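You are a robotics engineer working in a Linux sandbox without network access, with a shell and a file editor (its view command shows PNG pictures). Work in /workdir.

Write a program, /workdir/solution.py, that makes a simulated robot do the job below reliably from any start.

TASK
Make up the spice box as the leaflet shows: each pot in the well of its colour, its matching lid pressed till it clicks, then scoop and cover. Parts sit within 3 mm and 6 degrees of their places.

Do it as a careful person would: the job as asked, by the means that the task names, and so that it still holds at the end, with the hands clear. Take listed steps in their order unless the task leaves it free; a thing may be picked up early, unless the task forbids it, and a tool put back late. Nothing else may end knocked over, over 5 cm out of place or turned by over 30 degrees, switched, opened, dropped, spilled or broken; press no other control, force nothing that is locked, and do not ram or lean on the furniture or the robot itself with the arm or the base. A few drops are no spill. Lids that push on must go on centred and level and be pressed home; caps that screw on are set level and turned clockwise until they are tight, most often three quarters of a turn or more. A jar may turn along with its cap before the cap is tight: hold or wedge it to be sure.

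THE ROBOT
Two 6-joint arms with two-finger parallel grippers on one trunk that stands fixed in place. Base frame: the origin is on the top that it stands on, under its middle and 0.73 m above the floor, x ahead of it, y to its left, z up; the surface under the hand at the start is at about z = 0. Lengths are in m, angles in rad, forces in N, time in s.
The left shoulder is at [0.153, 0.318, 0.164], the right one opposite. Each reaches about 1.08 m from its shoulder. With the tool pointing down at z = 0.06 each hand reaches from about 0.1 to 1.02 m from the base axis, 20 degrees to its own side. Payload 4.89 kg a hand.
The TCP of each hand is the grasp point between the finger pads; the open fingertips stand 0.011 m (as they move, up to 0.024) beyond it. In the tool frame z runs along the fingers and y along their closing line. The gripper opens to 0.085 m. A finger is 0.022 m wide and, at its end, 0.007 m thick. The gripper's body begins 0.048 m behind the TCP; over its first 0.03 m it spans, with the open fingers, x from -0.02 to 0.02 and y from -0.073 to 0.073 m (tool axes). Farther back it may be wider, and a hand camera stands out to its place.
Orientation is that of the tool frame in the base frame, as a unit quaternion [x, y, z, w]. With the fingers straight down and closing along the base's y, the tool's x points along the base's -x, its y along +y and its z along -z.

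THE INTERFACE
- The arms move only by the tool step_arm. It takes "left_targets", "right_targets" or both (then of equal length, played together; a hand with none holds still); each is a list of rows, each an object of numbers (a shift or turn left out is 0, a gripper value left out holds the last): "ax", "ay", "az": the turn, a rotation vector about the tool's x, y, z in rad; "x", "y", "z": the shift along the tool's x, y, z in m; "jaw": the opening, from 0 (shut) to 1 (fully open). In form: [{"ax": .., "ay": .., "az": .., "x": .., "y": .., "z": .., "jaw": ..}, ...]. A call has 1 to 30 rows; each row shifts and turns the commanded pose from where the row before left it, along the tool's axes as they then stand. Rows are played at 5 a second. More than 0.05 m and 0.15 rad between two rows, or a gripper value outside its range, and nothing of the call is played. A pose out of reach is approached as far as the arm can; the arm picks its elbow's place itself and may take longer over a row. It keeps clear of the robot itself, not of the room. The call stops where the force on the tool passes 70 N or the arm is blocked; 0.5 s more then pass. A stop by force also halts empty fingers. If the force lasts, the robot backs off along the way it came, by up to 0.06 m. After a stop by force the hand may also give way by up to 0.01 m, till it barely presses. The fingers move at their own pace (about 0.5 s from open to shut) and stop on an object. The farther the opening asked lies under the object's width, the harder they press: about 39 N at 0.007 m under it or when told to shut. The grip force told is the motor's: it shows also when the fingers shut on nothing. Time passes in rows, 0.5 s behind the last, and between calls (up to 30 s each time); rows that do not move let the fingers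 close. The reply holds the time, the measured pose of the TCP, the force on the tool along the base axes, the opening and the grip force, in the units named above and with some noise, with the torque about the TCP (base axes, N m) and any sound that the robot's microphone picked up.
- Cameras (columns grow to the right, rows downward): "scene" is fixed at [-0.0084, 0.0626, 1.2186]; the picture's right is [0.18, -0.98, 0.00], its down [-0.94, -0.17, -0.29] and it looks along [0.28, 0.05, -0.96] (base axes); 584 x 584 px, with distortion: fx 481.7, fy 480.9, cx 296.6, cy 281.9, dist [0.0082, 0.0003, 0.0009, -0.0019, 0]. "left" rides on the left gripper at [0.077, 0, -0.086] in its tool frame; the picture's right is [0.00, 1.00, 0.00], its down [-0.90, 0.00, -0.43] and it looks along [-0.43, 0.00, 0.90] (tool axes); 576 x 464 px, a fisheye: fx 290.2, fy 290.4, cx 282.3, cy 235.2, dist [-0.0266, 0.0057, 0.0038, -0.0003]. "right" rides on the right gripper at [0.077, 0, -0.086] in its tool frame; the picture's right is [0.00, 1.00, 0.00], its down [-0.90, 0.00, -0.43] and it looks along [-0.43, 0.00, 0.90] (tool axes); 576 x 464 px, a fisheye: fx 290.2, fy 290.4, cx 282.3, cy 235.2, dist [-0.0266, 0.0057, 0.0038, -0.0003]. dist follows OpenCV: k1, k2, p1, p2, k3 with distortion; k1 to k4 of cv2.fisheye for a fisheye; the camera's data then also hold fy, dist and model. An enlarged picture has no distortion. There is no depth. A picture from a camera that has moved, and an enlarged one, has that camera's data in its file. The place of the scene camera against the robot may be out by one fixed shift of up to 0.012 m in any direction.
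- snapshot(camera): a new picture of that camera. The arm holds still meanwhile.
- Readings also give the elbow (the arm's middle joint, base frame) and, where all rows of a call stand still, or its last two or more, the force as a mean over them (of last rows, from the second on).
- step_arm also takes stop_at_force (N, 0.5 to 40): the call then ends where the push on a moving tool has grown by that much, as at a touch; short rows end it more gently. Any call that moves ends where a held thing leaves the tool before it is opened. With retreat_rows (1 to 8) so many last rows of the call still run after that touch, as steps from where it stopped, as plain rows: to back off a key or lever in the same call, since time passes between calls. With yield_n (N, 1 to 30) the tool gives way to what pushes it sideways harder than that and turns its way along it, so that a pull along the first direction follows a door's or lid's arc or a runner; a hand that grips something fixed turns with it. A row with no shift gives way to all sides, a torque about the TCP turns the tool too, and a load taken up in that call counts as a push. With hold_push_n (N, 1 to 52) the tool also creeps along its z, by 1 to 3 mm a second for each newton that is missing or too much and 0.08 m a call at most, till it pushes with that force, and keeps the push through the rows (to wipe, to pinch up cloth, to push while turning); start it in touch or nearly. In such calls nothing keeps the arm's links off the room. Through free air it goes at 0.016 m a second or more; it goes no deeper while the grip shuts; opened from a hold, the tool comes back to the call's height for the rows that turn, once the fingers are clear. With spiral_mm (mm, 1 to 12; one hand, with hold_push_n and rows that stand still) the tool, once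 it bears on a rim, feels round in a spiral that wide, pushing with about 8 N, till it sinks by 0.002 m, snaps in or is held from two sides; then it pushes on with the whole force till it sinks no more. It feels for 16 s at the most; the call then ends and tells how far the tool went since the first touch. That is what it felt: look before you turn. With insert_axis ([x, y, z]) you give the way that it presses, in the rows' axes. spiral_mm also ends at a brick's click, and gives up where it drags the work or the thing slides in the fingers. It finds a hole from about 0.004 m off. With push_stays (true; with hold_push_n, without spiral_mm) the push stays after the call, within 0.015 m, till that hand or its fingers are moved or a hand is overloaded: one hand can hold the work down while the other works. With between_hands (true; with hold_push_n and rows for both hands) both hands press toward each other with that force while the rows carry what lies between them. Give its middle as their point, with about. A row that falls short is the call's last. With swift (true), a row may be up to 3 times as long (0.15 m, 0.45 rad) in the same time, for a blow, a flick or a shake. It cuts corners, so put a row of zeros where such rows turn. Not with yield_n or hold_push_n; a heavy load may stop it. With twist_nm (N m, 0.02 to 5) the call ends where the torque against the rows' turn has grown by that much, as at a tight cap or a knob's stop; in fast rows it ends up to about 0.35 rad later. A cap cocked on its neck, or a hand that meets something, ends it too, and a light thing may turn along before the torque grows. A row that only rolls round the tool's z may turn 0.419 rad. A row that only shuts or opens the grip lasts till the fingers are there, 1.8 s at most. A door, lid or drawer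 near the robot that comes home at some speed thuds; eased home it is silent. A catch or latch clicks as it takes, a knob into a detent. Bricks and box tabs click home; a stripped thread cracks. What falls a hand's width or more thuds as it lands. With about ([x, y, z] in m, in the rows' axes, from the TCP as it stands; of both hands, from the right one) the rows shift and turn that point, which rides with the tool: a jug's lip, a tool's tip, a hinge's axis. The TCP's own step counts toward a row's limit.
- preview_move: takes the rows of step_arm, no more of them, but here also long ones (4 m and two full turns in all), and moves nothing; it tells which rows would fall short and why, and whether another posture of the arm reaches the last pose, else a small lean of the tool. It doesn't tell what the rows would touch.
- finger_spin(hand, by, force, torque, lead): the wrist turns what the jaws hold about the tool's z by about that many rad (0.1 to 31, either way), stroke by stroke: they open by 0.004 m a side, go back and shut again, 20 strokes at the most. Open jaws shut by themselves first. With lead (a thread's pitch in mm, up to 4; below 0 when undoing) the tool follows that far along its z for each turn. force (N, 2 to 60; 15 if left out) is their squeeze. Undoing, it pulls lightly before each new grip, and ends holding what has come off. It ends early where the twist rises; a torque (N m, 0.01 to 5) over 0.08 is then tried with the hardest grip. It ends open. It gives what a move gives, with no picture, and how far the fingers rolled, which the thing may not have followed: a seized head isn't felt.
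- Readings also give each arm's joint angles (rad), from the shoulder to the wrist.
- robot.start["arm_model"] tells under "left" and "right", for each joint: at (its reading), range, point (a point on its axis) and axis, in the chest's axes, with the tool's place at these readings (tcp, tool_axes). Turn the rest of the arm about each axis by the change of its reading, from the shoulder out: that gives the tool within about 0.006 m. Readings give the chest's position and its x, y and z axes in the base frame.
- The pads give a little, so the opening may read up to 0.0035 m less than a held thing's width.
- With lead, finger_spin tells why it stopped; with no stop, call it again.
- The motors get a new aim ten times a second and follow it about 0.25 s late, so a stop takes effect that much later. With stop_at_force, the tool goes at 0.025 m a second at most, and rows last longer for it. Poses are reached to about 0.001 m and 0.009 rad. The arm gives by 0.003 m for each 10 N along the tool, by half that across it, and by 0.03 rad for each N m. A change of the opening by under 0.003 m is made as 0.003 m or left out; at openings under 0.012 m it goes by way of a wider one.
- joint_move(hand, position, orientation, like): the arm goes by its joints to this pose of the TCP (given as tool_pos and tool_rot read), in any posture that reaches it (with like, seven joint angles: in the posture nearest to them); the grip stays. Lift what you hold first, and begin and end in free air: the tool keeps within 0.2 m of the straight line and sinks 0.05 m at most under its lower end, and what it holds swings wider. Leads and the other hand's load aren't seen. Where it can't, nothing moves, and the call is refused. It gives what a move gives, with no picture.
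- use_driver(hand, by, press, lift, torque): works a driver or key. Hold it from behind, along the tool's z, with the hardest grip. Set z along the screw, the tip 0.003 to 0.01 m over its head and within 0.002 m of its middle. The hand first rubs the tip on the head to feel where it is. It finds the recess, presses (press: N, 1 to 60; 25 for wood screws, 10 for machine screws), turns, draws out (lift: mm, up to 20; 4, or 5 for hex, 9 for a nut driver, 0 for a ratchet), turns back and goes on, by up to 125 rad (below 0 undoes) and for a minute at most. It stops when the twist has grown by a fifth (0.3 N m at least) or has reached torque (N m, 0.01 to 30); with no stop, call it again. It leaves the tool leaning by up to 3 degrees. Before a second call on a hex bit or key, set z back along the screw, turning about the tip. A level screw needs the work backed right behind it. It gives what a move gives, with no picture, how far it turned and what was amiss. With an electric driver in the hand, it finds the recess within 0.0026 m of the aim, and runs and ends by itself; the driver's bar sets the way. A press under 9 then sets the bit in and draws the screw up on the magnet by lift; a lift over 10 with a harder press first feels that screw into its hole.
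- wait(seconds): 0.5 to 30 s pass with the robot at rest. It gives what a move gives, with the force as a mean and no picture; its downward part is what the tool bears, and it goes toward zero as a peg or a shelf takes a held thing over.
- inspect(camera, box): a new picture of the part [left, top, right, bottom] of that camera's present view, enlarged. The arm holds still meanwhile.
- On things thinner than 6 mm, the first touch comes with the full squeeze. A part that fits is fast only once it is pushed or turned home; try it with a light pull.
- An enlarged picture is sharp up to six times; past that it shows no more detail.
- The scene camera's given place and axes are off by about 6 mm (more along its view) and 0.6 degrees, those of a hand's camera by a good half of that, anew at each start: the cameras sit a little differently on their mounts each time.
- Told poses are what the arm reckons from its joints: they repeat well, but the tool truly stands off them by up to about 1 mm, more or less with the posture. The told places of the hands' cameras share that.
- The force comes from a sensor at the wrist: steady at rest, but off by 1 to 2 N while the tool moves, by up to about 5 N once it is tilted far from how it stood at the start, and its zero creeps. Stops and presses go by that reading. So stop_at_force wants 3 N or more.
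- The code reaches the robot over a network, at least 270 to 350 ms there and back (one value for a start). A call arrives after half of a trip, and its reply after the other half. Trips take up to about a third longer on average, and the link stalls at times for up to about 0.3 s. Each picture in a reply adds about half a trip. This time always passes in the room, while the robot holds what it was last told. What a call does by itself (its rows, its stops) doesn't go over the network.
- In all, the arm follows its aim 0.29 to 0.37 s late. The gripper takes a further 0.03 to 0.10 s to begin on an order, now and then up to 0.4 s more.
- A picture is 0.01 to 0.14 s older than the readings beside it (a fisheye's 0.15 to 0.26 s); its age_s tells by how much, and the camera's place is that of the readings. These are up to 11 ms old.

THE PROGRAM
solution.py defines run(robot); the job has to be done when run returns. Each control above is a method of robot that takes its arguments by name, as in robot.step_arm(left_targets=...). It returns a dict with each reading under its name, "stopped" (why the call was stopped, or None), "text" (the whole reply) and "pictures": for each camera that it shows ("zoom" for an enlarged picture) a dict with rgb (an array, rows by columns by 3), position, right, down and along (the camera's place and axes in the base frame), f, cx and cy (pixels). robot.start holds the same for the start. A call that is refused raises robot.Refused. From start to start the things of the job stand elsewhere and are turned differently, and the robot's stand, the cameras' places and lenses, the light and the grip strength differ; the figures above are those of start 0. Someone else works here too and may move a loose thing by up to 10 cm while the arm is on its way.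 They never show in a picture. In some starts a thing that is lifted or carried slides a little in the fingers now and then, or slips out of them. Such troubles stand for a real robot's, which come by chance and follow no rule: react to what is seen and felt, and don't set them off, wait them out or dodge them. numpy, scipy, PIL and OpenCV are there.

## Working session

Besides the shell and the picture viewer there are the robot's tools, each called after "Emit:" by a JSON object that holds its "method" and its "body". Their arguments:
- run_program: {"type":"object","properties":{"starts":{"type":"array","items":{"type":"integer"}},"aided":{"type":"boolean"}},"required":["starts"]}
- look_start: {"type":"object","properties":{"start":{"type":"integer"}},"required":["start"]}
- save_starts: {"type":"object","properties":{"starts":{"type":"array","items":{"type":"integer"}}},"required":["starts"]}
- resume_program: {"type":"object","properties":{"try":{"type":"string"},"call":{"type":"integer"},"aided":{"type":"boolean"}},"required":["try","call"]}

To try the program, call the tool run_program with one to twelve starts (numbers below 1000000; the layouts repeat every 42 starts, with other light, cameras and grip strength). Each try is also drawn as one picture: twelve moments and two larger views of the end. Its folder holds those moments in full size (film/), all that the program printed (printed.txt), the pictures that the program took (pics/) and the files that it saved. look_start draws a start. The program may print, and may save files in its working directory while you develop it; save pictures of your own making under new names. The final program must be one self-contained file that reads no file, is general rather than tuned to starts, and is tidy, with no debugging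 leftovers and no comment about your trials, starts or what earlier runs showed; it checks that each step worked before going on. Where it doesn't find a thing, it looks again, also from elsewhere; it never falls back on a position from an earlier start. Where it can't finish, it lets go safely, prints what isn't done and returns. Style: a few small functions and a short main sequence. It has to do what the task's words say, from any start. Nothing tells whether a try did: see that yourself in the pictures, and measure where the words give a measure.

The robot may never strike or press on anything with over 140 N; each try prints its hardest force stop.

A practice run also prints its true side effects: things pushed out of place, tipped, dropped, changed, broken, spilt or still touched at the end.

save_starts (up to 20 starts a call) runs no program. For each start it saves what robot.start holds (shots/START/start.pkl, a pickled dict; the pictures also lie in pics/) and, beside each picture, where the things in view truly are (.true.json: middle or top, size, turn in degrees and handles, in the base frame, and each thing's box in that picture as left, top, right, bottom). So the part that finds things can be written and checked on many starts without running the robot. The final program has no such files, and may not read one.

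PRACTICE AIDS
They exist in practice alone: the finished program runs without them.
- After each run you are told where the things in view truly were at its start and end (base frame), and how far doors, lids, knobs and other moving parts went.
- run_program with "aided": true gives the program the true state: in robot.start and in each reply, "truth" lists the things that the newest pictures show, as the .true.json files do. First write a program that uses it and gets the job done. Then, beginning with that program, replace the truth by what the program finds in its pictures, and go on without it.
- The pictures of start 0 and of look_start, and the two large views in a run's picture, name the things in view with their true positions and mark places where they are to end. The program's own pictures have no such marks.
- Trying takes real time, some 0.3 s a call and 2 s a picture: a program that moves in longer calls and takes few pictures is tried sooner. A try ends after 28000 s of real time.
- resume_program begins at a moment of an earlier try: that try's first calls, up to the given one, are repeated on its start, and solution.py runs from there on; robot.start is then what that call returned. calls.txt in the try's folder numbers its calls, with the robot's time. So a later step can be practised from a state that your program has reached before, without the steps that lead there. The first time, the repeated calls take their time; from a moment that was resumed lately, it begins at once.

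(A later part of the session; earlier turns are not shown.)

View /workdir/runs/027_start25/film.png

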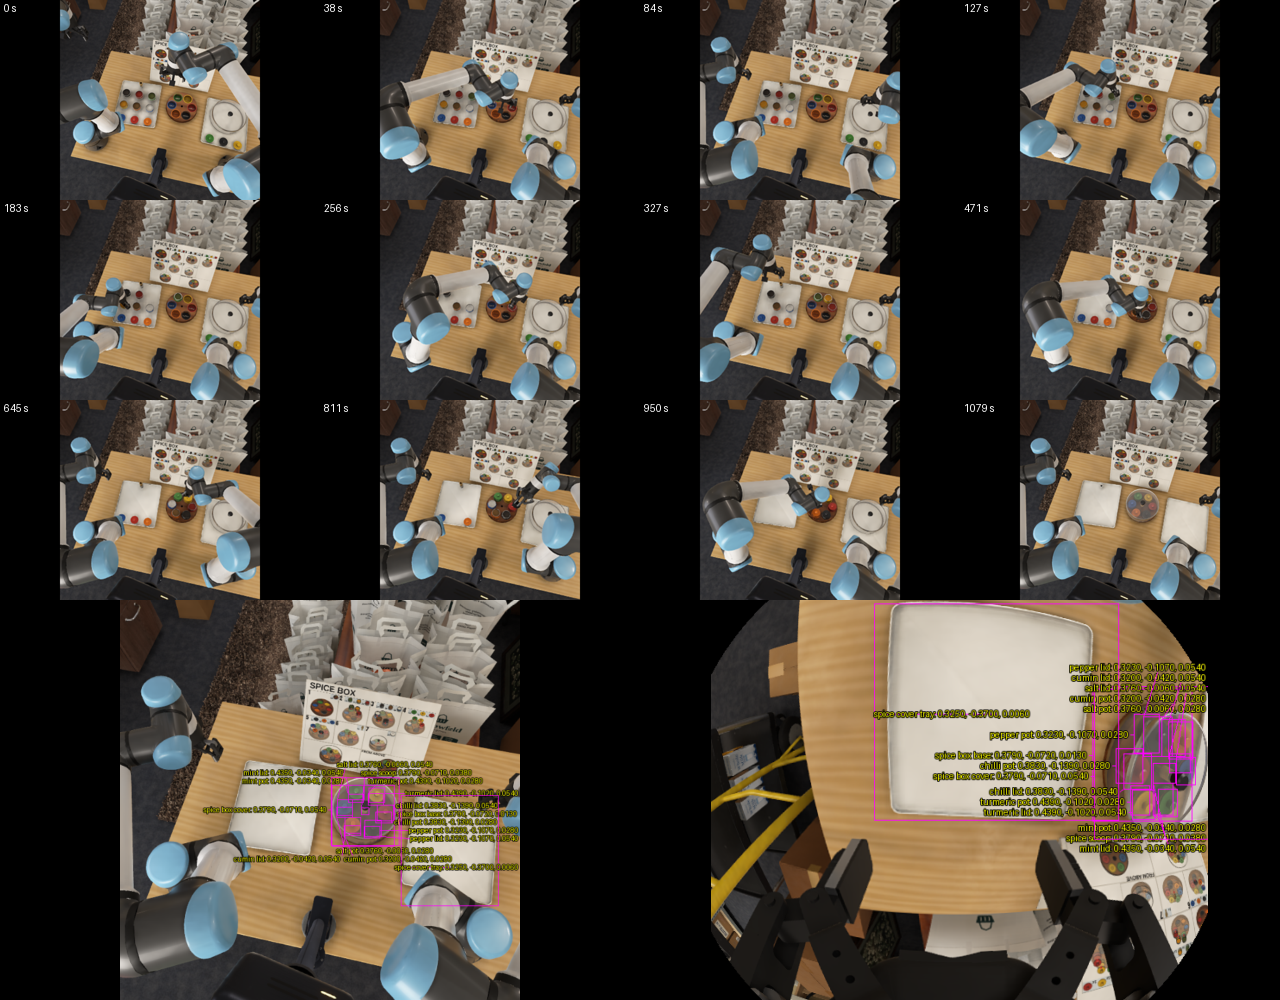

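Emit:
{"method": "run_program", "body": {"starts": [31,32,33,34,35,36,37,38,39,40,41]}}

```text
start 31: the program ran to its end; ended at 860 s after 461 calls; force stops 0; side effects: none; picture: runs/028_start31/film.png
truly, at the start (base frame, m): spice box base middle [0.354, -0.09, 0.013], turned -91.0 degrees; chilli pot middle [0.406, 0.187, 0.024], turned -89.0 degrees; turmeric pot middle [0.32, 0.272, 0.024], turned -89.0 degrees; mint pot middle [0.407, 0.1, 0.024], turned -89.0 degrees; salt pot middle [0.322, 0.098, 0.024], turned -89.0 degrees; cumin pot middle [0.321, 0.185, 0.024], turned -89.0 degrees; pepper pot middle [0.404, 0.274, 0.024], turned -89.0 degrees; spice scoop middle [0.481, 0.188, 0.034], turned -89.0 degrees; spice box cover middle [0.383, -0.376, 0.05], turned -88.0 degrees; chilli lid middle [0.235, 0.184, 0.016], turned -89.0 degrees; turmeric lid middle [0.224, -0.468, 0.016], turned -88.0 degrees; mint lid middle [0.219, -0.294, 0.016], turned -88.0 degrees; salt lid middle [0.234, 0.271, 0.016], turned -89.0 degrees; cumin lid middle [0.236, 0.097, 0.016], turned -89.0 degrees; pepper lid middle [0.221, -0.381, 0.016], turned -88.0 degrees; spice box leaflet middle [0.629, -0.1, 0.133], turned -90.0 degrees
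truly, at the end (base frame, m): spice box base middle [0.355, -0.091, 0.013], turned -91.0 degrees; chilli pot middle [0.354, -0.158, 0.028], turned -171.0 degrees; turmeric pot middle [0.413, -0.125, 0.028], turned -117.0 degrees; mint pot middle [0.414, -0.057, 0.028], turned -100.0 degrees; salt pot middle [0.356, -0.024, 0.028], turned -50.0 degrees; cumin pot middle [0.298, -0.057, 0.028], turned -111.0 degrees; pepper pot middle [0.296, -0.123, 0.028], turned -133.0 degrees; spice scoop middle [0.355, -0.091, 0.038], turned -121.0 degrees; spice box cover middle [0.355, -0.09, 0.054], turned -48.0 degrees; chilli lid middle [0.354, -0.158, 0.054], turned -99.0 degrees; turmeric lid middle [0.413, -0.125, 0.054], turned -145.0 degrees; mint lid middle [0.414, -0.057, 0.054], turned -125.0 degrees; salt lid middle [0.356, -0.024, 0.054], turned -16.0 degrees; cumin lid middle [0.298, -0.057, 0.054], turned -92.0 degrees; pepper lid middle [0.296, -0.123, 0.054], turned -133.0 degrees; spice cover tray middle [0.342, -0.377, 0.006], turned -88.0 degrees
The spice box is made up.

start 32: the program ran to its end; ended at 937 s after 502 calls; force stops 0; side effects: none; picture: runs/028_start32/film.png
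truly, at the start (base frame, m): spice box base middle [0.34, -0.06, 0.013], turned -90.0 degrees; chilli pot middle [0.398, 0.23, 0.024], turned -88.0 degrees; turmeric pot middle [0.31, 0.314, 0.024], turned -88.0 degrees; mint pot middle [0.401, 0.143, 0.024], turned -88.0 degrees; salt pot middle [0.316, 0.14, 0.024], turned -88.0 degrees; cumin pot middle [0.313, 0.227, 0.024], turned -88.0 degrees; pepper pot middle [0.395, 0.317, 0.024], turned -88.0 degrees; spice scoop middle [0.473, 0.232, 0.034], turned -88.0 degrees; spice box cover middle [0.362, -0.33, 0.05], turned -88.0 degrees; chilli lid middle [0.227, 0.224, 0.016], turned -88.0 degrees; turmeric lid middle [0.203, -0.422, 0.016], turned -88.0 degrees; mint lid middle [0.198, -0.248, 0.016], turned -88.0 degrees; salt lid middle [0.224, 0.311, 0.016], turned -88.0 degrees; cumin lid middle [0.23, 0.137, 0.016], turned -88.0 degrees; pepper lid middle [0.2, -0.335, 0.016], turned -88.0 degrees; spice box leaflet middle [0.625, -0.06, 0.133], turned -90.0 degrees
truly, at the end (base frame, m): spice box base middle [0.341, -0.06, 0.013], turned -90.0 degrees; chilli pot middle [0.341, -0.128, 0.028], turned -174.0 degrees; turmeric pot middle [0.4, -0.093, 0.028], turned -114.0 degrees; mint pot middle [0.399, -0.026, 0.028], turned -102.0 degrees; salt pot middle [0.341, 0.006, 0.028], turned -51.0 degrees; cumin pot middle [0.283, -0.027, 0.028], turned -115.0 degrees; pepper pot middle [0.283, -0.093, 0.028], turned -137.0 degrees; spice scoop middle [0.34, -0.059, 0.038], turned -124.0 degrees; spice box cover middle [0.341, -0.06, 0.054], turned -53.0 degrees; chilli lid middle [0.341, -0.128, 0.054], turned -101.0 degrees; turmeric lid middle [0.4, -0.092, 0.055], turned 32.0 degrees; mint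 lid middle [0.399, -0.026, 0.054], turned -55.0 degrees; salt lid middle [0.341, 0.006, 0.054], turned 159.0 degrees; cumin lid middle [0.283, -0.027, 0.054], turned -93.0 degrees; pepper lid middle [0.283, -0.093, 0.054], turned -131.0 degrees; spice cover tray middle [0.321, -0.331, 0.006], turned -88.0 degrees
the mint lid is not where it was
The spice box is made up.

start 33: the program ran to its end; ended at 1033 s after 554 calls; force stops 0; side effects: none; picture: runs/028_start33/film.png
truly, at the start (base frame, m): spice box base middle [0.367, -0.093, 0.013], turned -80.0 degrees; chilli pot middle [0.405, 0.201, 0.024], turned -90.0 degrees; turmeric pot middle [0.321, 0.289, 0.024], turned -90.0 degrees; mint pot middle [0.405, 0.114, 0.024], turned -90.0 degrees; salt pot middle [0.32, 0.115, 0.024], turned -90.0 degrees; cumin pot middle [0.32, 0.202, 0.024], turned -90.0 degrees; pepper pot middle [0.406, 0.288, 0.024], turned -90.0 degrees; spice scoop middle [0.48, 0.201, 0.034], turned -90.0 degrees; spice box cover middle [0.374, -0.398, 0.05], turned -95.0 degrees; chilli lid middle [0.234, 0.203, 0.016], turned -90.0 degrees; turmeric lid middle [0.204, -0.47, 0.016], turned -95.0 degrees; mint lid middle [0.22, -0.297, 0.016], turned -95.0 degrees; salt lid middle [0.235, 0.29, 0.016], turned -90.0 degrees; cumin lid middle [0.234, 0.116, 0.016], turned -90.0 degrees; pepper lid middle [0.212, -0.383, 0.016], turned -95.0 degrees; spice box leaflet middle [0.632, -0.108, 0.133], turned -89.0 degrees
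truly, at the end (base frame, m): spice box base middle [0.368, -0.093, 0.013], turned -80.0 degrees; chilli pot middle [0.38, -0.159, 0.028], turned -156.0 degrees; turmeric pot middle [0.431, -0.115, 0.028], turned -111.0 degrees; mint pot middle [0.419, -0.049, 0.028], turned -106.0 degrees; salt pot middle [0.356, -0.028, 0.028], turned -37.0 degrees; cumin pot middle [0.305, -0.071, 0.028], turned -123.0 degrees; pepper pot middle [0.317, -0.136, 0.028], turned -129.0 degrees; spice scoop middle [0.367, -0.093, 0.038], turned -123.0 degrees; spice box cover middle [0.368, -0.093, 0.054], turned -54.0 degrees; chilli lid middle [0.38, -0.159, 0.054], turned -100.0 degrees; turmeric lid middle [0.431, -0.115, 0.054], turned 25.0 degrees; mint lid middle [0.419, -0.049, 0.054], turned 153.0 degrees; salt lid middle [0.356, -0.028, 0.054], turned 160.0 degrees; cumin lid middle [0.305, -0.071, 0.054], turned -94.0 degrees; pepper lid middle [0.317, -0.135, 0.055], turned 43.0 degrees; spice cover tray middle [0.333, -0.394, 0.006], turned -95.0 degrees
the mint pot has left the fingers
the cumin pot is not where it was
The spice box is made up.

start 34: the program ran to its end; ended at 908 s after 487 calls; force stops 0; side effects: none; picture: runs/028_start34/film.png
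truly, at the start (base frame, m): spice box base middle [0.368, -0.058, 0.013], turned -90.0 degrees; chilli pot middle [0.396, 0.219, 0.024], turned -89.0 degrees; turmeric pot middle [0.309, 0.305, 0.024], turned -89.0 degrees; mint pot middle [0.398, 0.132, 0.024], turned -89.0 degrees; salt pot middle [0.313, 0.131, 0.024], turned -89.0 degrees; cumin pot middle [0.311, 0.218, 0.024], turned -89.0 degrees; pepper pot middle [0.394, 0.306, 0.024], turned -89.0 degrees; spice scoop middle [0.471, 0.221, 0.034], turned -89.0 degrees; spice box cover middle [0.381, -0.338, 0.05], turned -91.0 degrees; chilli lid middle [0.225, 0.216, 0.016], turned -89.0 degrees; turmeric lid middle [0.218, -0.423, 0.016], turned -91.0 degrees; mint lid middle [0.221, -0.249, 0.016], turned -91.0 degrees; salt lid middle [0.223, 0.303, 0.016], turned -89.0 degrees; cumin lid middle [0.227, 0.129, 0.016], turned -89.0 degrees; pepper lid middle [0.22, -0.336, 0.016], turned -91.0 degrees; spice box leaflet middle [0.632, -0.051, 0.133], turned -90.0 degrees
truly, at the end (base frame, m): spice box base middle [0.369, -0.058, 0.013], turned -90.0 degrees; chilli pot middle [0.37, -0.125, 0.028], turned -171.0 degrees; turmeric pot middle [0.427, -0.091, 0.028], turned -110.0 degrees; mint pot middle [0.427, -0.024, 0.028], turned -99.0 degrees; salt pot middle [0.368, 0.008, 0.028], turned -48.0 degrees; cumin pot middle [0.311, -0.026, 0.028], turned -111.0 degrees; pepper pot middle [0.311, -0.091, 0.028], turned -134.0 degrees; spice scoop middle [0.368, -0.058, 0.038], turned -121.0 degrees; spice box cover middle [0.369, -0.059, 0.054], turned -56.0 degrees; chilli lid middle [0.37, -0.125, 0.054], turned -98.0 degrees; turmeric lid middle [0.427, -0.091, 0.054], turned 10.0 degrees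; mint lid middle [0.427, -0.024, 0.054], turned -143.0 degrees; salt lid middle [0.368, 0.008, 0.054], turned 163.0 degrees; cumin lid middle [0.311, -0.026, 0.054], turned -92.0 degrees; pepper lid middle [0.311, -0.091, 0.054], turned -133.0 degrees; spice cover tray middle [0.34, -0.337, 0.006], turned -91.0 degrees
the turmeric lid is not where it was
The spice box is made up.

start 35: the program ran to its end; ended at 865 s after 457 calls; force stops 0; side effects: none; picture: runs/028_start35/film.png
truly, at the start (base frame, m): spice box base middle [0.384, -0.071, 0.013], turned -91.0 degrees; chilli pot middle [0.387, 0.224, 0.024], turned -95.0 degrees; turmeric pot middle [0.31, 0.319, 0.024], turned -95.0 degrees; mint pot middle [0.379, 0.138, 0.024], turned -95.0 degrees; salt pot middle [0.294, 0.145, 0.024], turned -95.0 degrees; cumin pot middle [0.302, 0.232, 0.024], turned -95.0 degrees; pepper pot middle [0.395, 0.311, 0.024], turned -95.0 degrees; spice scoop middle [0.461, 0.218, 0.034], turned -95.0 degrees; spice box cover middle [0.379, -0.36, 0.05], turned -81.0 degrees; chilli lid middle [0.216, 0.24, 0.016], turned -95.0 degrees; turmeric lid middle [0.232, -0.47, 0.016], turned -81.0 degrees; mint lid middle [0.206, -0.298, 0.016], turned -81.0 degrees; salt lid middle [0.224, 0.326, 0.016], turned -95.0 degrees; cumin lid middle [0.209, 0.153, 0.016], turned -95.0 degrees; pepper lid middle [0.219, -0.384, 0.016], turned -81.0 degrees; spice box leaflet middle [0.631, -0.07, 0.133], turned -90.0 degrees
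truly, at the end (base frame, m): spice box base middle [0.385, -0.071, 0.013], turned -90.0 degrees; chilli pot middle [0.385, -0.138, 0.028], turned -169.0 degrees; turmeric pot middle [0.443, -0.104, 0.028], turned -112.0 degrees; mint pot middle [0.443, -0.037, 0.028], turned -104.0 degrees; salt pot middle [0.385, -0.005, 0.028], turned -53.0 degrees; cumin pot middle [0.328, -0.037, 0.028], turned -117.0 degrees; pepper pot middle [0.327, -0.103, 0.028], turned -140.0 degrees; spice scoop middle [0.384, -0.07, 0.038], turned -133.0 degrees; spice box cover middle [0.385, -0.07, 0.054], turned -44.0 degrees; chilli lid middle [0.385, -0.139, 0.055], turned -17.0 degrees; turmeric lid middle [0.443, -0.104, 0.054], turned 42.0 degrees; mint lid middle [0.443, -0.037, 0.054], turned 44.0 degrees; salt lid middle [0.385, -0.005, 0.055], turned 153.0 degrees; cumin lid middle [0.328, -0.037, 0.054], turned -94.0 degrees; pepper lid middle [0.327, -0.104, 0.055], turned -134.0 degrees; spice cover tray middle [0.339, -0.366, 0.006], turned -81.0 degrees
The spice box is made up.

start 36: the program ran to its end; ended at 857 s after 459 calls; force stops 0; side effects: none; picture: runs/028_start36/film.png
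truly, at the start (base frame, m): spice box base middle [0.351, -0.056, 0.013], turned -88.0 degrees; chilli pot middle [0.391, 0.23, 0.024], turned -97.0 degrees; turmeric pot middle [0.318, 0.327, 0.024], turned -97.0 degrees; mint pot middle [0.38, 0.143, 0.024], turned -97.0 degrees; salt pot middle [0.296, 0.154, 0.024], turned -97.0 degrees; cumin pot middle [0.307, 0.241, 0.024], turned -97.0 degrees; pepper pot middle [0.402, 0.316, 0.024], turned -97.0 degrees; spice scoop middle [0.465, 0.22, 0.034], turned -97.0 degrees; spice box cover middle [0.383, -0.348, 0.05], turned -92.0 degrees; chilli lid middle [0.222, 0.252, 0.016], turned -97.0 degrees; turmeric lid middle [0.218, -0.43, 0.016], turned -92.0 degrees; mint lid middle [0.224, -0.256, 0.016], turned -92.0 degrees; salt lid middle [0.233, 0.338, 0.016], turned -97.0 degrees; cumin lid middle [0.21, 0.166, 0.016], turned -97.0 degrees; pepper lid middle [0.221, -0.343, 0.016], turned -92.0 degrees; spice box leaflet middle [0.625, -0.06, 0.133], turned -90.0 degrees
truly, at the end (base frame, m): spice box base middle [0.351, -0.056, 0.013], turned -88.0 degrees; chilli pot middle [0.354, -0.123, 0.028], turned -174.0 degrees; turmeric pot middle [0.41, -0.087, 0.028], turned -111.0 degrees; mint pot middle [0.409, -0.02, 0.028], turned -108.0 degrees; salt pot middle [0.349, 0.01, 0.028], turned -52.0 degrees; cumin pot middle [0.293, -0.025, 0.028], turned -117.0 degrees; pepper pot middle [0.295, -0.091, 0.028], turned -145.0 degrees; spice scoop middle [0.351, -0.056, 0.038], turned -130.0 degrees; spice box cover middle [0.351, -0.055, 0.054], turned -53.0 degrees; chilli lid middle [0.354, -0.123, 0.054], turned 157.0 degrees; turmeric lid middle [0.41, -0.087, 0.054], turned 37.0 degrees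; mint lid middle [0.409, -0.02, 0.054], turned -28.0 degrees; salt lid middle [0.349, 0.01, 0.054], turned 139.0 degrees; cumin lid middle [0.293, -0.025, 0.054], turned -98.0 degrees; pepper lid middle [0.295, -0.091, 0.054], turned -131.0 degrees; spice cover tray middle [0.342, -0.347, 0.006], turned -92.0 degrees
The spice box is made up.

start 37: the program ran to its end; ended at 833 s after 468 calls; force stops 0; side effects: none; picture: runs/028_start37/film.png
truly, at the start (base frame, m): spice box base middle [0.349, -0.056, 0.013], turned -99.0 degrees; chilli pot middle [0.388, 0.229, 0.024], turned -91.0 degrees; turmeric pot middle [0.305, 0.317, 0.024], turned -91.0 degrees; mint pot middle [0.387, 0.142, 0.024], turned -91.0 degrees; salt pot middle [0.302, 0.143, 0.024], turned -91.0 degrees; cumin pot middle [0.303, 0.23, 0.024], turned -91.0 degrees; pepper pot middle [0.39, 0.316, 0.024], turned -91.0 degrees; spice scoop middle [0.463, 0.228, 0.034], turned -91.0 degrees; spice box cover middle [0.359, -0.347, 0.05], turned -94.0 degrees; chilli lid middle [0.217, 0.231, 0.016], turned -91.0 degrees; turmeric lid middle [0.192, -0.423, 0.016], turned -94.0 degrees; mint lid middle [0.203, -0.25, 0.016], turned -94.0 degrees; salt lid middle [0.219, 0.318, 0.016], turned -91.0 degrees; cumin lid middle [0.216, 0.144, 0.016], turned -91.0 degrees; pepper lid middle [0.198, -0.337, 0.016], turned -94.0 degrees; spice box leaflet middle [0.625, -0.06, 0.133], turned -90.0 degrees
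truly, at the end (base frame, m): spice box base middle [0.35, -0.056, 0.013], turned -99.0 degrees; chilli pot middle [0.34, -0.123, 0.028], turned -78.0 degrees; turmeric pot middle [0.402, -0.098, 0.028], turned -124.0 degrees; mint pot middle [0.414, -0.031, 0.028], turned -102.0 degrees; salt pot middle [0.362, 0.01, 0.028], turned -58.0 degrees; cumin pot middle [0.299, -0.015, 0.028], turned -113.0 degrees; pepper pot middle [0.288, -0.079, 0.028], turned -139.0 degrees; spice scoop middle [0.35, -0.055, 0.038], turned -125.0 degrees; spice box cover middle [0.35, -0.055, 0.054], turned -55.0 degrees; chilli lid middle [0.34, -0.123, 0.054], turned 167.0 degrees; turmeric lid middle [0.402, -0.098, 0.054], turned 32.0 degrees; mint lid middle [0.414, -0.031, 0.054], turned -21.0 degrees; salt lid middle [0.362, 0.01, 0.054], turned 158.0 degrees; cumin lid middle [0.299, -0.015, 0.054], turned -92.0 degrees; pepper lid middle [0.289, -0.079, 0.055], turned -136.0 degrees; spice cover tray middle [0.319, -0.344, 0.006], turned -94.0 degrees
The spice box is made up.

start 38: the program ran to its end; ended at 924 s after 499 calls; force stops 0; side effects: none; picture: runs/028_start38/film.png
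truly, at the start (base frame, m): spice box base middle [0.362, -0.077, 0.013], turned -83.0 degrees; chilli pot middle [0.386, 0.231, 0.024], turned -86.0 degrees; turmeric pot middle [0.295, 0.311, 0.024], turned -86.0 degrees; mint pot middle [0.393, 0.144, 0.024], turned -86.0 degrees; salt pot middle [0.308, 0.138, 0.024], turned -86.0 degrees; cumin pot middle [0.302, 0.225, 0.024], turned -86.0 degrees; pepper pot middle [0.38, 0.318, 0.024], turned -86.0 degrees; spice scoop middle [0.461, 0.237, 0.034], turned -86.0 degrees; spice box cover middle [0.369, -0.377, 0.05], turned -90.0 degrees; chilli lid middle [0.216, 0.218, 0.016], turned -86.0 degrees; turmeric lid middle [0.207, -0.463, 0.016], turned -90.0 degrees; mint lid middle [0.207, -0.289, 0.016], turned -90.0 degrees; salt lid middle [0.209, 0.305, 0.016], turned -86.0 degrees; cumin lid middle [0.222, 0.131, 0.016], turned -86.0 degrees; pepper lid middle [0.207, -0.376, 0.016], turned -90.0 degrees; spice box leaflet middle [0.625, -0.06, 0.133], turned -90.0 degrees
truly, at the end (base frame, m): spice box base middle [0.363, -0.077, 0.013], turned -83.0 degrees; chilli pot middle [0.372, -0.144, 0.028], turned -162.0 degrees; turmeric pot middle [0.425, -0.103, 0.028], turned -39.0 degrees; mint pot middle [0.417, -0.036, 0.028], turned -98.0 degrees; salt pot middle [0.355, -0.012, 0.028], turned -40.0 degrees; cumin pot middle [0.301, -0.052, 0.028], turned -110.0 degrees; pepper pot middle [0.31, -0.116, 0.028], turned -119.0 degrees; spice scoop middle [0.363, -0.076, 0.038], turned -121.0 degrees; spice box cover middle [0.363, -0.077, 0.054], turned -49.0 degrees; chilli lid middle [0.372, -0.144, 0.054], turned -95.0 degrees; turmeric lid middle [0.425, -0.103, 0.054], turned 27.0 degrees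; mint lid middle [0.417, -0.036, 0.054], turned 148.0 degrees; salt lid middle [0.355, -0.012, 0.054], turned 165.0 degrees; cumin lid middle [0.301, -0.052, 0.054], turned -96.0 degrees; pepper lid middle [0.31, -0.116, 0.054], turned -139.0 degrees; spice cover tray middle [0.328, -0.377, 0.006], turned -90.0 degrees
the turmeric pot is not where it was
The spice box is made up.

start 39: the program ran to its end; ended at 864 s after 489 calls; force stops 0; side effects: none; picture: runs/028_start39/film.png
truly, at the start (base frame, m): spice box base middle [0.366, -0.074, 0.013], turned -95.0 degrees; chilli pot middle [0.402, 0.216, 0.024], turned -90.0 degrees; turmeric pot middle [0.317, 0.303, 0.024], turned -90.0 degrees; mint pot middle [0.401, 0.129, 0.024], turned -90.0 degrees; salt pot middle [0.316, 0.129, 0.024], turned -90.0 degrees; cumin pot middle [0.317, 0.216, 0.024], turned -90.0 degrees; pepper pot middle [0.402, 0.303, 0.024], turned -90.0 degrees; spice scoop middle [0.477, 0.215, 0.034], turned -90.0 degrees; spice box cover middle [0.36, -0.364, 0.05], turned -83.0 degrees; chilli lid middle [0.231, 0.217, 0.016], turned -90.0 degrees; turmeric lid middle [0.21, -0.471, 0.016], turned -83.0 degrees; mint lid middle [0.188, -0.299, 0.016], turned -83.0 degrees; salt lid middle [0.231, 0.304, 0.016], turned -90.0 degrees; cumin lid middle [0.23, 0.13, 0.016], turned -90.0 degrees; pepper lid middle [0.199, -0.385, 0.016], turned -83.0 degrees; spice box leaflet middle [0.625, -0.06, 0.133], turned -90.0 degrees
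truly, at the end (base frame, m): spice box base middle [0.367, -0.074, 0.013], turned -95.0 degrees; chilli pot middle [0.363, -0.141, 0.028], turned -174.0 degrees; turmeric pot middle [0.423, -0.111, 0.028], turned -114.0 degrees; mint pot middle [0.428, -0.045, 0.028], turned -105.0 degrees; salt pot middle [0.373, -0.008, 0.028], turned -58.0 degrees; cumin pot middle [0.313, -0.037, 0.028], turned -113.0 degrees; pepper pot middle [0.306, -0.102, 0.028], turned -136.0 degrees; spice scoop middle [0.368, -0.073, 0.038], turned -123.0 degrees; spice box cover middle [0.367, -0.073, 0.054], turned -45.0 degrees; chilli lid middle [0.363, -0.141, 0.055], turned -102.0 degrees; turmeric lid middle [0.423, -0.111, 0.055], turned 30.0 degrees; mint lid middle [0.428, -0.045, 0.055], turned -28.0 degrees; salt lid middle [0.373, -0.008, 0.054], turned -20.0 degrees; cumin lid middle [0.313, -0.037, 0.055], turned -92.0 degrees; pepper lid middle [0.307, -0.102, 0.055], turned -134.0 degrees; spice cover tray middle [0.319, -0.37, 0.006], turned -83.0 degrees
the mint pot is not where it was
The spice box is made up.

start 40: the program ran to its end; ended at 909 s after 498 calls; force stops 0; side effects: none; picture: runs/028_start40/film.png
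truly, at the start (base frame, m): spice box base middle [0.357, -0.075, 0.013], turned -89.0 degrees; chilli pot middle [0.388, 0.219, 0.024], turned -90.0 degrees; turmeric pot middle [0.303, 0.305, 0.024], turned -90.0 degrees; mint pot middle [0.389, 0.132, 0.024], turned -90.0 degrees; salt pot middle [0.304, 0.131, 0.024], turned -90.0 degrees; cumin pot middle [0.303, 0.218, 0.024], turned -90.0 degrees; pepper pot middle [0.388, 0.306, 0.024], turned -90.0 degrees; spice scoop middle [0.463, 0.219, 0.034], turned -90.0 degrees; spice box cover middle [0.371, -0.372, 0.05], turned -87.0 degrees; chilli lid middle [0.217, 0.217, 0.016], turned -90.0 degrees; turmeric lid middle [0.214, -0.468, 0.016], turned -87.0 degrees; mint lid middle [0.204, -0.294, 0.016], turned -87.0 degrees; salt lid middle [0.217, 0.304, 0.016], turned -90.0 degrees; cumin lid middle [0.218, 0.13, 0.016], turned -90.0 degrees; pepper lid middle [0.209, -0.381, 0.016], turned -87.0 degrees; spice box leaflet middle [0.633, -0.067, 0.133], turned -90.0 degrees
truly, at the end (base frame, m): spice box base middle [0.358, -0.075, 0.013], turned -88.0 degrees; chilli pot middle [0.36, -0.143, 0.028], turned -172.0 degrees; turmeric pot middle [0.418, -0.107, 0.028], turned -113.0 degrees; mint pot middle [0.416, -0.039, 0.028], turned -101.0 degrees; salt pot middle [0.357, -0.009, 0.028], turned -43.0 degrees; cumin pot middle [0.3, -0.044, 0.028], turned -113.0 degrees; pepper pot middle [0.301, -0.109, 0.028], turned -97.0 degrees; spice scoop middle [0.358, -0.075, 0.038], turned -123.0 degrees; spice box cover middle [0.358, -0.074, 0.054], turned -47.0 degrees; chilli lid middle [0.36, -0.143, 0.054], turned -99.0 degrees; turmeric lid middle [0.418, -0.107, 0.055], turned 39.0 degrees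; mint lid middle [0.416, -0.04, 0.055], turned 160.0 degrees; salt lid middle [0.357, -0.009, 0.055], turned -20.0 degrees; cumin lid middle [0.3, -0.044, 0.055], turned -92.0 degrees; pepper lid middle [0.301, -0.109, 0.055], turned 49.0 degrees; spice cover tray middle [0.33, -0.374, 0.006], turned -87.0 degrees
the pepper pot is not where it was
The spice box is made up.

start 41: the program ran to its end; ended at 942 s after 513 calls; force stops 0; side effects: none; picture: runs/028_start41/film.png
truly, at the start (base frame, m): spice box base middle [0.374, -0.12, 0.013], turned -95.0 degrees; chilli pot middle [0.387, 0.179, 0.024], turned -84.0 degrees; turmeric pot middle [0.293, 0.256, 0.024], turned -84.0 degrees; mint pot middle [0.397, 0.092, 0.024], turned -84.0 degrees; salt pot middle [0.312, 0.083, 0.024], turned -84.0 degrees; cumin pot middle [0.303, 0.17, 0.024], turned -84.0 degrees; pepper pot middle [0.378, 0.265, 0.024], turned -84.0 degrees; spice scoop middle [0.462, 0.187, 0.034], turned -84.0 degrees; spice box cover middle [0.361, -0.398, 0.05], turned -88.0 degrees; chilli lid middle [0.217, 0.16, 0.016], turned -84.0 degrees; turmeric lid middle [0.202, -0.492, 0.016], turned -88.0 degrees; mint lid middle [0.196, -0.318, 0.016], turned -88.0 degrees; salt lid middle [0.208, 0.247, 0.016], turned -84.0 degrees; cumin lid middle [0.227, 0.074, 0.016], turned -84.0 degrees; pepper lid middle [0.199, -0.405, 0.016], turned -88.0 degrees; spice box leaflet middle [0.625, -0.11, 0.133], turned -90.0 degrees
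truly, at the end (base frame, m): spice box base middle [0.375, -0.12, 0.013], turned -95.0 degrees; chilli pot middle [0.37, -0.188, 0.028], turned -164.0 degrees; turmeric pot middle [0.43, -0.159, 0.028], turned -107.0 degrees; mint pot middle [0.437, -0.092, 0.028], turned -77.0 degrees; salt pot middle [0.381, -0.054, 0.028], turned -42.0 degrees; cumin pot middle [0.32, -0.082, 0.028], turned -100.0 degrees; pepper pot middle [0.315, -0.148, 0.028], turned -124.0 degrees; spice scoop middle [0.375, -0.12, 0.038], turned -113.0 degrees; spice box cover middle [0.375, -0.12, 0.054], turned -48.0 degrees; chilli lid middle [0.37, -0.188, 0.054], turned -89.0 degrees; turmeric lid middle [0.43, -0.159, 0.054], turned 26.0 degrees; mint lid middle [0.437, -0.092, 0.054], turned -32.0 degrees; salt lid middle [0.381, -0.054, 0.054], turned -1.0 degrees; cumin lid middle [0.32, -0.082, 0.054], turned -82.0 degrees; pepper lid middle [0.315, -0.148, 0.054], turned -138.0 degrees; spice cover tray middle [0.32, -0.4, 0.006], turned -88.0 degrees
the mint pot is not where it was
The spice box is made up.
```

```bash
cd /workdir && sed -n 330,556p solution.py
```

```text
    def facing(self, place, distance, rot):
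        """Where the TCP must be for the camera to look at a place from this far off."""
        return place - rot.apply(self.lens_axes[2] * distance + self.lens_at)

    def look(self, place, radius, at_held=False):
        """An enlarged picture of what lies within the radius of a place."""
        ray = self.lens_axes @ (self.rot.inv().apply(place - self.pos) - self.lens_at)
        off_axis = np.arctan2(np.hypot(*ray[:2]), ray[2])
        middle = self.lens["f"] * off_axis * unit(ray[:2] + 1e-9) + [self.lens["cx"], self.lens["cy"]]
        half = min(self.lens["f"] * np.arctan(radius / np.linalg.norm(ray)), 190)
        middle = np.clip(middle, half, np.array(self.lens["rgb"].shape[1::-1]) - half)
        box = [int(v) for v in (*(middle - half), *(middle + half))]
        picture = self.robot.inspect(camera=self.side, box=box)["pictures"]["zoom"]
        hidden = list(self.pos + finger_boxes(self.gap) @ self.rot.as_matrix().T)
        if self.held and self.held.kind is not COVER and not at_held:
            hidden.append(self.carried() + self.held.kind.outline[:, 0])
        return View(picture, self.mount, hidden)

    def overlook(self, spot, yaw=0.0):
        """Bring the camera high over a spot."""
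        out = (spot + 0.02 * heading(yaw) - self.foot) * [1, 1, 0]
        self.rise()
        self.move(self.foot + unit(out) * max(span(out), 0.28) + UP * 0.28, tool(yaw), OPEN)


# Spices in the leaflet's order, with the colour of their lid and well and of the spice itself.
SPICES = ("mint", "turmeric", "chilli", "pepper", "cumin", "salt")
PAINTS = ((68, 116, 50), (192, 146, 32), (158, 47, 36), (40, 37, 35), (200, 104, 34), (48, 76, 123))
POWDERS = ((65, 67, 34), (150, 96, 22), (113, 34, 26), (57, 49, 42), (91, 64, 35), (180, 172, 158))

# The base: the height of its top, the middles of its wells, and outlines in its own frame.
DECK = 0.026
WELLS = 0.0669 * heading(np.radians(np.arange(0, 360, 60.0)))
RING = np.vstack([circle(26.7, 26), circle(30.4, 26)])
DISC = np.vstack([circle(100.8, 26, count=120), circle(106.8, 8, count=60), circle(6.7, 26, count=12)])
EMPTY_BASE = np.vstack([DISC, *(shifted(RING, well) for well in WELLS)])

# Orientations in which a fallen part is looked for.
TIPS = [Rot.from_rotvec(heading(way) * tip) for tip in np.radians(np.arange(15, 61, 15))
        for way in np.linspace(0, 2 * np.pi, int(1 + 20 * np.sin(tip)), endpoint=False)]


@dataclass(eq=False)
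class Kind:
    """The shape of a part, with heights from its foot, and how it is handled."""
    name: str
    outline: np.ndarray
    bulk: tuple             # radius and height of the cylinders that it fills
    width: float            # between the pads
    grip: float             # height of the fingertips
    mouth: np.ndarray       # outline of what takes it
    brim: float             # height of that mouth above the table
    seat: float             # height of its foot in the box
    colours: tuple = ()
    patch: tuple = ()       # radius and height in mm where its colour shows

    @property
    def radius(self):
        return max(radius for radius, _ in self.bulk)

    @property
    def height(self):
        return max(height for _, height in self.bulk)

    @property
    def size(self):
        return max(self.radius, self.height / 2)

    @property
    def turns(self):
        """Tilts that move its edge by a unit of length."""
        return X / self.size, Y / self.size


POT = Kind("pot", np.vstack([circle(25.9, 40), circle(23.8, 40), circle(26.1, 22.2, True), circle(25.6, 0.3, True)]),
           ((0.026, 0.040),), 0.052, 0.026, RING, DECK, 0.008, POWDERS, (9, 32.6))
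LID = Kind("lid", np.vstack([circle(25.9, 9.2), circle(9, 22.4, count=24), circle(7, 24.3, count=24),
                             circle(25.8, 5.9, True)]),
           ((0.026, 0.009), (0.009, 0.0243)), 0.018, 0.011, shifted(POT.outline[:80], UP * POT.seat), 0.048, 0.042,
           PAINTS, (20, 9.2))
SCOOP = Kind("scoop", np.vstack([circle(11, 59.8), circle(7.9, 59.8), circle(11, 37.5, True),
                                 circle(5.5, 0.7, True, 20)]),
             ((0.011, 0.060),), 0.022, 0.042, circle(6.7, 26), DECK, 0.008)
COVER = Kind("cover", np.vstack([circle(12, 91), circle(14.9, 87), circle(11, 67.2, True),
                                 circle(101.6, 67, count=60), circle(104.6, 67, count=60)]),
             ((0.107, 0.067), (0.015, 0.091)), 0.030, 0.074, DISC, DECK, 0.008)


@dataclass(eq=False)
class Part:
    """One loose part and what is known of it."""
    kind: Kind
    spice: str = ""
    place: np.ndarray = None    # the middle of its foot
    lie: Rot = LEVEL            # how it is tipped
    home: np.ndarray = None     # where it was first seen
    seated: bool = False
    done: bool = False

    def __str__(self):
        return f"{self.spice} {self.kind.name}".strip()


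def spice_of(view, kind, place, rot=LEVEL):
    if not kind.colours:
        return ""
    return SPICES[view.colour_gaps(place + rot.apply(circle(*kind.patch)[:, 0]), kind.colours).argmin()]


def examine(hand, kind, guess, lie=LEVEL):
    """Look closely for a part about here; gives how sure that is, its place, its lie and its spice."""
    tipped = is_tipped(lie)
    view = hand.look(guess + lie.apply(UP * kind.height / 2), kind.size + 0.015)
    place, lie, share = view.locate(kind.outline, guess, (lie,), kind.turns if tipped else ())
    return share - 0.1 * tipped, place, lie, spice_of(view, kind, place, lie)


def hand_points(gap):
    """Points all over the fingers and the camera, in the tool frame."""
    camera = list(product((0.0, 0.1), (-0.035, 0.035), (-0.15, -0.07)))
    wrist = list(product((-0.038, 0.038), (-0.038, 0.038), (-0.15, -0.078)))
    grid = np.array(list(product(np.linspace(0, 1, 5), repeat=3)))
    return np.vstack([np.min(box, 0) + grid * np.ptp(box, 0) for box in (*finger_boxes(gap), camera, wrist)])


def grasp_pose(kind, place, lie, yaw, lean):
    """The tool's pose for holding a part, with the lower corner of the fingertips at its grip height."""
    rot, off = tool(yaw, lean), 0.012 * np.sin(lean)
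    pos = UP * (kind.grip + (0.011 - abs(off)) * abs(np.sin(lean))) - rot.apply([-off, 0, fingertip(kind.width)])
    return place + lie.apply(pos), lie * rot


def suits_arm(hand, pos, rot):
    """Whether the fingers close level and the wrist stays clear of the foot and of the leaflet."""
    wrist = hand.wrist(pos, rot)
    return (abs(rot.apply(Y)[2]) < 0.12 and slant(rot) < 0.9 and span(wrist) > NEAREST - 0.02
            and (hand.foot + wrist)[0] < max(FARTHEST, pos[0] + 0.03))


def ranked_poses(hand, kind, place, lie, gap, leans, others):
    """Yaws and leans for holding a part at this place, the roomiest and plainest first."""
    points, ranked, widest = hand_points(gap), [], 180 if is_tipped(lie) else 90
    for turn, lean in product(np.radians(np.arange(-widest, widest + 1, 7.5)), leans):
        yaw = hand.bearing(place) + turn
        pos, rot = grasp_pose(kind, place, lie, yaw, lean)
        world, wrist = pos + rot.apply(points), span(hand.wrist(pos, rot))
        room = min([0.012] + [np.maximum(span(world - at) - radius, world[:, 2] - at[2] - height).min()
                              for at, bulk in others for radius, height in bulk])
        strain = 0.02 * abs(lean) + 0.001 * abs(turn) + 0.05 * wrist * (lean != 0) + 0.3 * max(NEAREST - wrist, 0)
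        failures = sum(span(pos - at) < 0.06 and (rot * bad.inv()).magnitude() < 0.5 for at, bad in hand.awkward)
        if room > -0.003 and abs(yaw) < 3.0 and suits_arm(hand, pos, rot):
            ranked.append((failures, max(0.001 - room, 0), strain - room, yaw, lean))
    return [entry[-2:] for entry in sorted(ranked)]


def likely_places(patches, kind, floors, count):
    """Where pictures of patches of the table suggest parts of this kind, standing at any of these heights."""
    fits = [view.fit(kind.outline, guess, blurs=(1.5, 0.7)) for (view, middle, reach), floor in product(patches, floors)
            for guess in view.scan(kind.outline, middle + UP * floor, reach, count)]
    places = []
    for place, _, share in sorted(fits, key=lambda fit: -fit[2]):
        if share > 0.33 and all(span(place - other) > 0.02 for other in places):
            places.append(place)
    return places[:count]


def tipped_poses(patches, part):
    """Places and orientations in which these pictures suggest that a fallen part lies."""
    kind, seeds = part.kind, []
    for (view, middle, reach), rot in product(patches, TIPS):
        start = middle + UP * 0.04 - rot.apply(UP * kind.height / 2)
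        seeds += [(view.support(kind.outline, place, rot, 0.002)[0], view, place, rot)
                  for place in view.scan(kind.outline[::2], start, reach, 4, 0.004, rot)
                  if spice_of(view, kind, place, rot) == part.spice]
    fits = [view.fit(kind.outline, place, rot, (X, Y, 4 * unit(view.origin - place)), kind.turns, (2, 1, 0.5))
            for _, view, place, rot in sorted(seeds, key=lambda seed: -seed[0])[:30]]
    return [fit[:2] for fit in sorted(fits, key=lambda fit: -fit[2])[:5]]


def find_parts(hand, spot, lost):
    """All that looks like a part around a spot, the surest first; a lost one may be raised or tipped."""
    patches = [(spot, 0.27), *((spot + [x, y, 0], 0.14) for x, y in product((-0.1, 0.1), repeat=2))]
    patches = [(hand.look(middle, reach), middle, reach) for middle, reach in patches]
    guesses = [(lost.kind, *pose) for pose in tipped_poses(patches[1:], lost)] if lost else []
    for kind, count in ((POT, 10), (LID, 10), (SCOOP, 3), (COVER, 1)):
        floors = (0.002, 0.024, 0.044) if lost and kind is lost.kind else (0.004,)
        guesses += [(kind, place) for place in likely_places(patches, kind, floors, count)]
    return sorted(((*examine(hand, *guess), guess[0]) for guess in guesses), key=lambda find: -find[0])


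def match_base(view, outline, middle, yaws):
    """Search a picture for the base; gives its place, its turn and how well it fits."""
    places = view.scan(DISC, middle, 0.22, 5, 0.004)
    shares = np.array([view.support(outline, places, spin(yaw), 0.003) for yaw in yaws])
    i, j = np.unravel_index(shares.argmax(), shares.shape)
    return view.fit(outline, places[j], spin(yaws[i]), turns=(15 * UP,), blurs=(4, 2, 1))


def find_rings(view, base, turn):
    """The middles of the six rings of the empty base, as this picture has them."""
    place, rot, share = view.fit(EMPTY_BASE, base, turn, (X, Y, unit(view.origin - base)),
                                 (15 * UP, 10 * X, 10 * Y), (5, 2.5, 1, 0.5))
    if share < 0.55:
        raise Trouble("the base is not where it was")
    return rot.apply(UP * DECK) + [view.fit(RING, place + rot.apply(well), rot, blurs=(0.7, 0.3))[0] for well in WELLS]


def solve_mount(sights, base, turn):
    """The camera's offset and the base's place and turn that make all views of the rings agree."""
    def misses(x):
        rings, across = np.r_[x[6:8], DECK] + spin(x[8]).apply(WELLS), []
        for view, seen in sights:
            origin, axes = view.pose(x[:6])
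            across.append(np.cross((rings - origin) @ axes, unit((seen - view.origin) @ view.axes)))
        return np.r_[np.ravel(across) / (0.2 * MM), x[:6] / 0.015]

    best = least_squares(misses, np.r_[np.zeros(6), base[:2], turn.as_rotvec()[2]], loss="soft_l1", x_scale=MM)
    if np.median(np.abs(best.fun)) > 2:
        raise Trouble("the views of the base do not agree")
    return best.x[:6], np.r_[best.x[6:8], 0], spin(best.x[8])


def measure_held(hand):
    """See how the part sits in the fingers; gives the tool's orientation that holds it level, or None."""
    kind, place = hand.held.kind, hand.carried()
    view = hand.look(place + UP * kind.height * 0.6, kind.size + 0.012, at_held=True)
```

```bash
cd /workdir && ls runs/028_start33 | head; ls runs/028_start33/pics | tail -12; head -5 runs/028_start33/calls.txt; for d in runs/027_start* runs/028_start*; do echo "$d clicks: $(grep -ciE 'click|snap' $d/calls.txt) thuds: $(grep -ci thud $d/calls.txt) | $(tr '\n' ';' < $d/printed.txt)"; done; ls runs/028_start33/film
```

```text
calls.txt
film
film.png
pics
printed.txt
solution.py
583_zoom.json
583_zoom.png
586_zoom.json
586_zoom.png
594_zoom.json
594_zoom.png
595_zoom.json
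595_zoom.png
596_zoom.json
596_zoom.png
605_zoom.json
605_zoom.png
1 2.5 s step_arm
2 5.4 s step_arm
3 5.8 s inspect
4 8.7 s step_arm
5 9.1 s inspect
runs/027_start20 clicks: 0 thuds: 0 | the mint pot is not where it was;The spice box is made up.;
runs/027_start21 clicks: 0 thuds: 0 | the cover is not where it was;The spice box is made up.;
runs/027_start22 clicks: 0 thuds: 0 | the fingers met something on their way to the turmeric lid;The spice box is made up.;
runs/027_start23 clicks: 0 thuds: 0 | The spice box is made up.;
runs/027_start24 clicks: 0 thuds: 0 | The spice box is made up.;
runs/027_start25 clicks: 0 thuds: 0 | the pepper pot has left the fingers;the cumin pot has left the fingers;the fingers met something on their way to the pepper lid;The spice box is made up.;
runs/027_start26 clicks: 0 thuds: 0 | The spice box is made up.;
runs/027_start27 clicks: 0 thuds: 0 | the turmeric pot has left the fingers;The spice box is made up.;
runs/027_start28 clicks: 0 thuds: 0 | the pepper pot is not where it was;The spice box is made up.;
runs/027_start29 clicks: 0 thuds: 0 | the cumin pot is not where it was;The spice box is made up.;
runs/027_start30 clicks: 0 thuds: 0 | The spice box is made up.;
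runs/028_start31 clicks: 0 thuds: 0 | The spice box is made up.;
runs/028_start32 clicks: 0 thuds: 0 | the mint lid is not where it was;The spice box is made up.;
runs/028_start33 clicks: 0 thuds: 0 | the mint pot has left the fingers;the cumin pot is not where it was;The spice box is made up.;
runs/028_start34 clicks: 0 thuds: 0 | the turmeric lid is not where it was;The spice box is made up.;
runs/028_start35 clicks: 0 thuds: 0 | The spice box is made up.;
runs/028_start36 clicks: 0 thuds: 0 | The spice box is made up.;
runs/028_start37 clicks: 0 thuds: 0 | The spice box is made up.;
runs/028_start38 clicks: 0 thuds: 0 | the turmeric pot is not where it was;The spice box is made up.;
runs/028_start39 clicks: 0 thuds: 0 | the mint pot is not where it was;The spice box is made up.;
runs/028_start40 clicks: 0 thuds: 0 | the pepper pot is not where it was;The spice box is made up.;
runs/028_start41 clicks: 0 thuds: 0 | the mint pot is not where it was;The spice box is made up.;
00_0s.png
01_38s.png
02_68s.png
03_111s.png
04_182s.png
05_255s.png
06_317s.png
07_455s.png
08_627s.png
09_817s.png
10_906s.png
11_1033s.png
```

View /workdir/runs/028_start33/film.png

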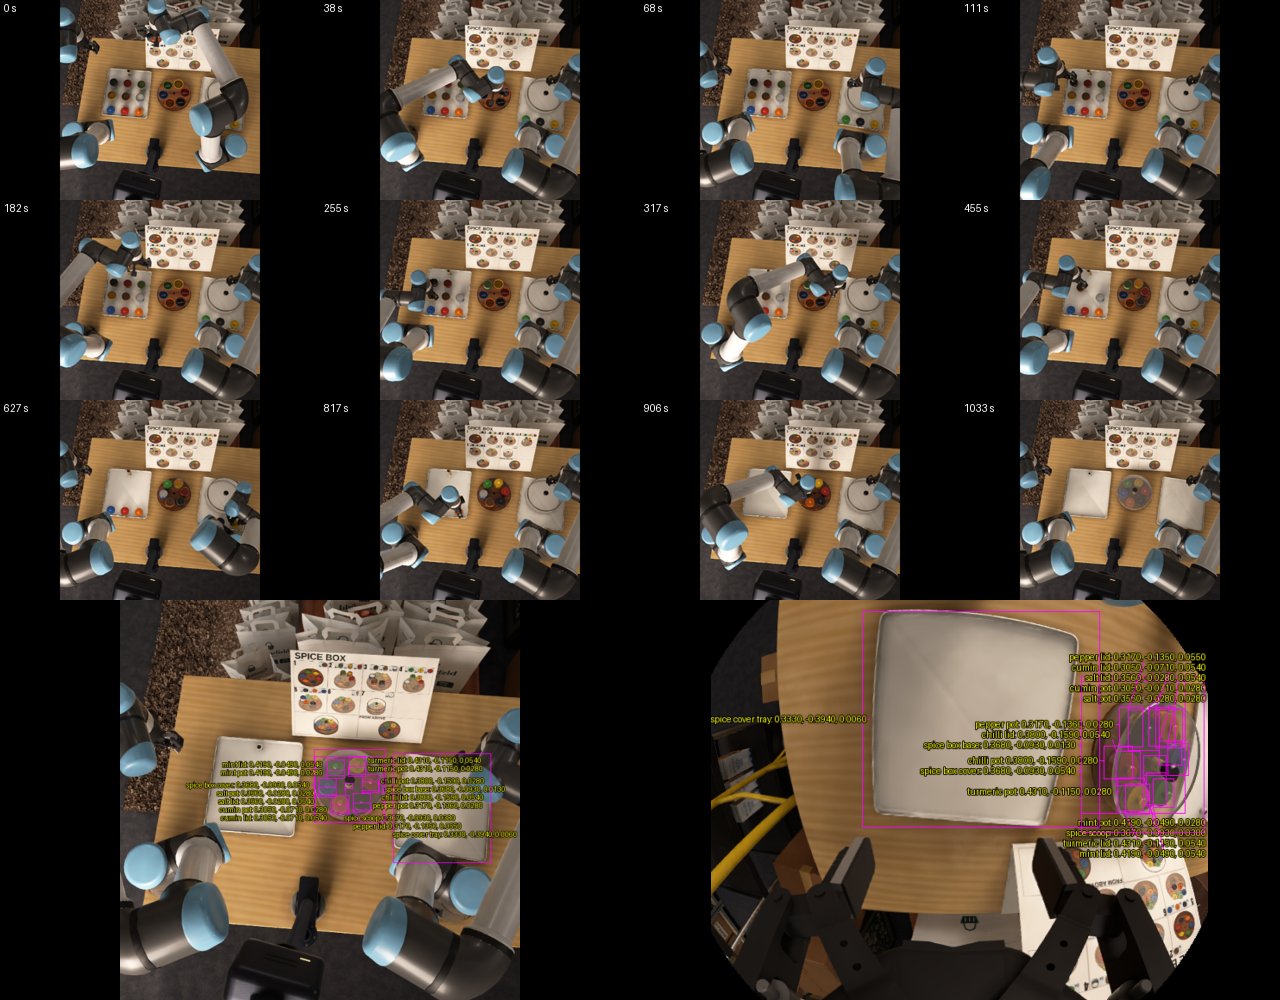

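```bash
cd /workdir && cat > mont.py <<'E'
import glob, cv2, numpy as np
tiles=[]
for d in sorted(glob.glob('runs/027_start*')+glob.glob('runs/028_start*')):
    z=sorted(glob.glob(d+'/pics/*_zoom.png'), key=lambda p:int(p.split('/')[-1].split('_')[0]))
    ims=[cv2.resize(cv2.imread(z[i]),(250,250),interpolation=cv2.INTER_AREA) for i in (-7,)]
    im=np.hstack(ims); cv2.putText(im,d[-2:],(4,20),0,0.7,(0,255,255),2); tiles.append(im)
while len(tiles)%6: tiles.append(np.zeros_like(tiles[0]))
cv2.imwrite('mont_a.png',np.vstack([np.hstack(tiles[i:i+6]) for i in range(0,len(tiles),6)]))
d='runs/028_start33'
z=sorted(glob.glob(d+'/pics/*_zoom.png'), key=lambda p:int(p.split('/')[-1].split('_')[0]))
t=[cv2.resize(cv2.imread(p),(300,300),interpolation=cv2.INTER_AREA) for p in z[-12:]]
cv2.imwrite('mont_b.png',np.vstack([np.hstack(t[i:i+4]) for i in range(0,12,4)]))
E
python3 mont.py; cmp solution.py runs/028_start41/solution.py && cmp solution.py runs/027_start20/solution.py && echo same; grep -nE "open\(|pickle|json|truth|note\(" solution.py
```

```text
same
```

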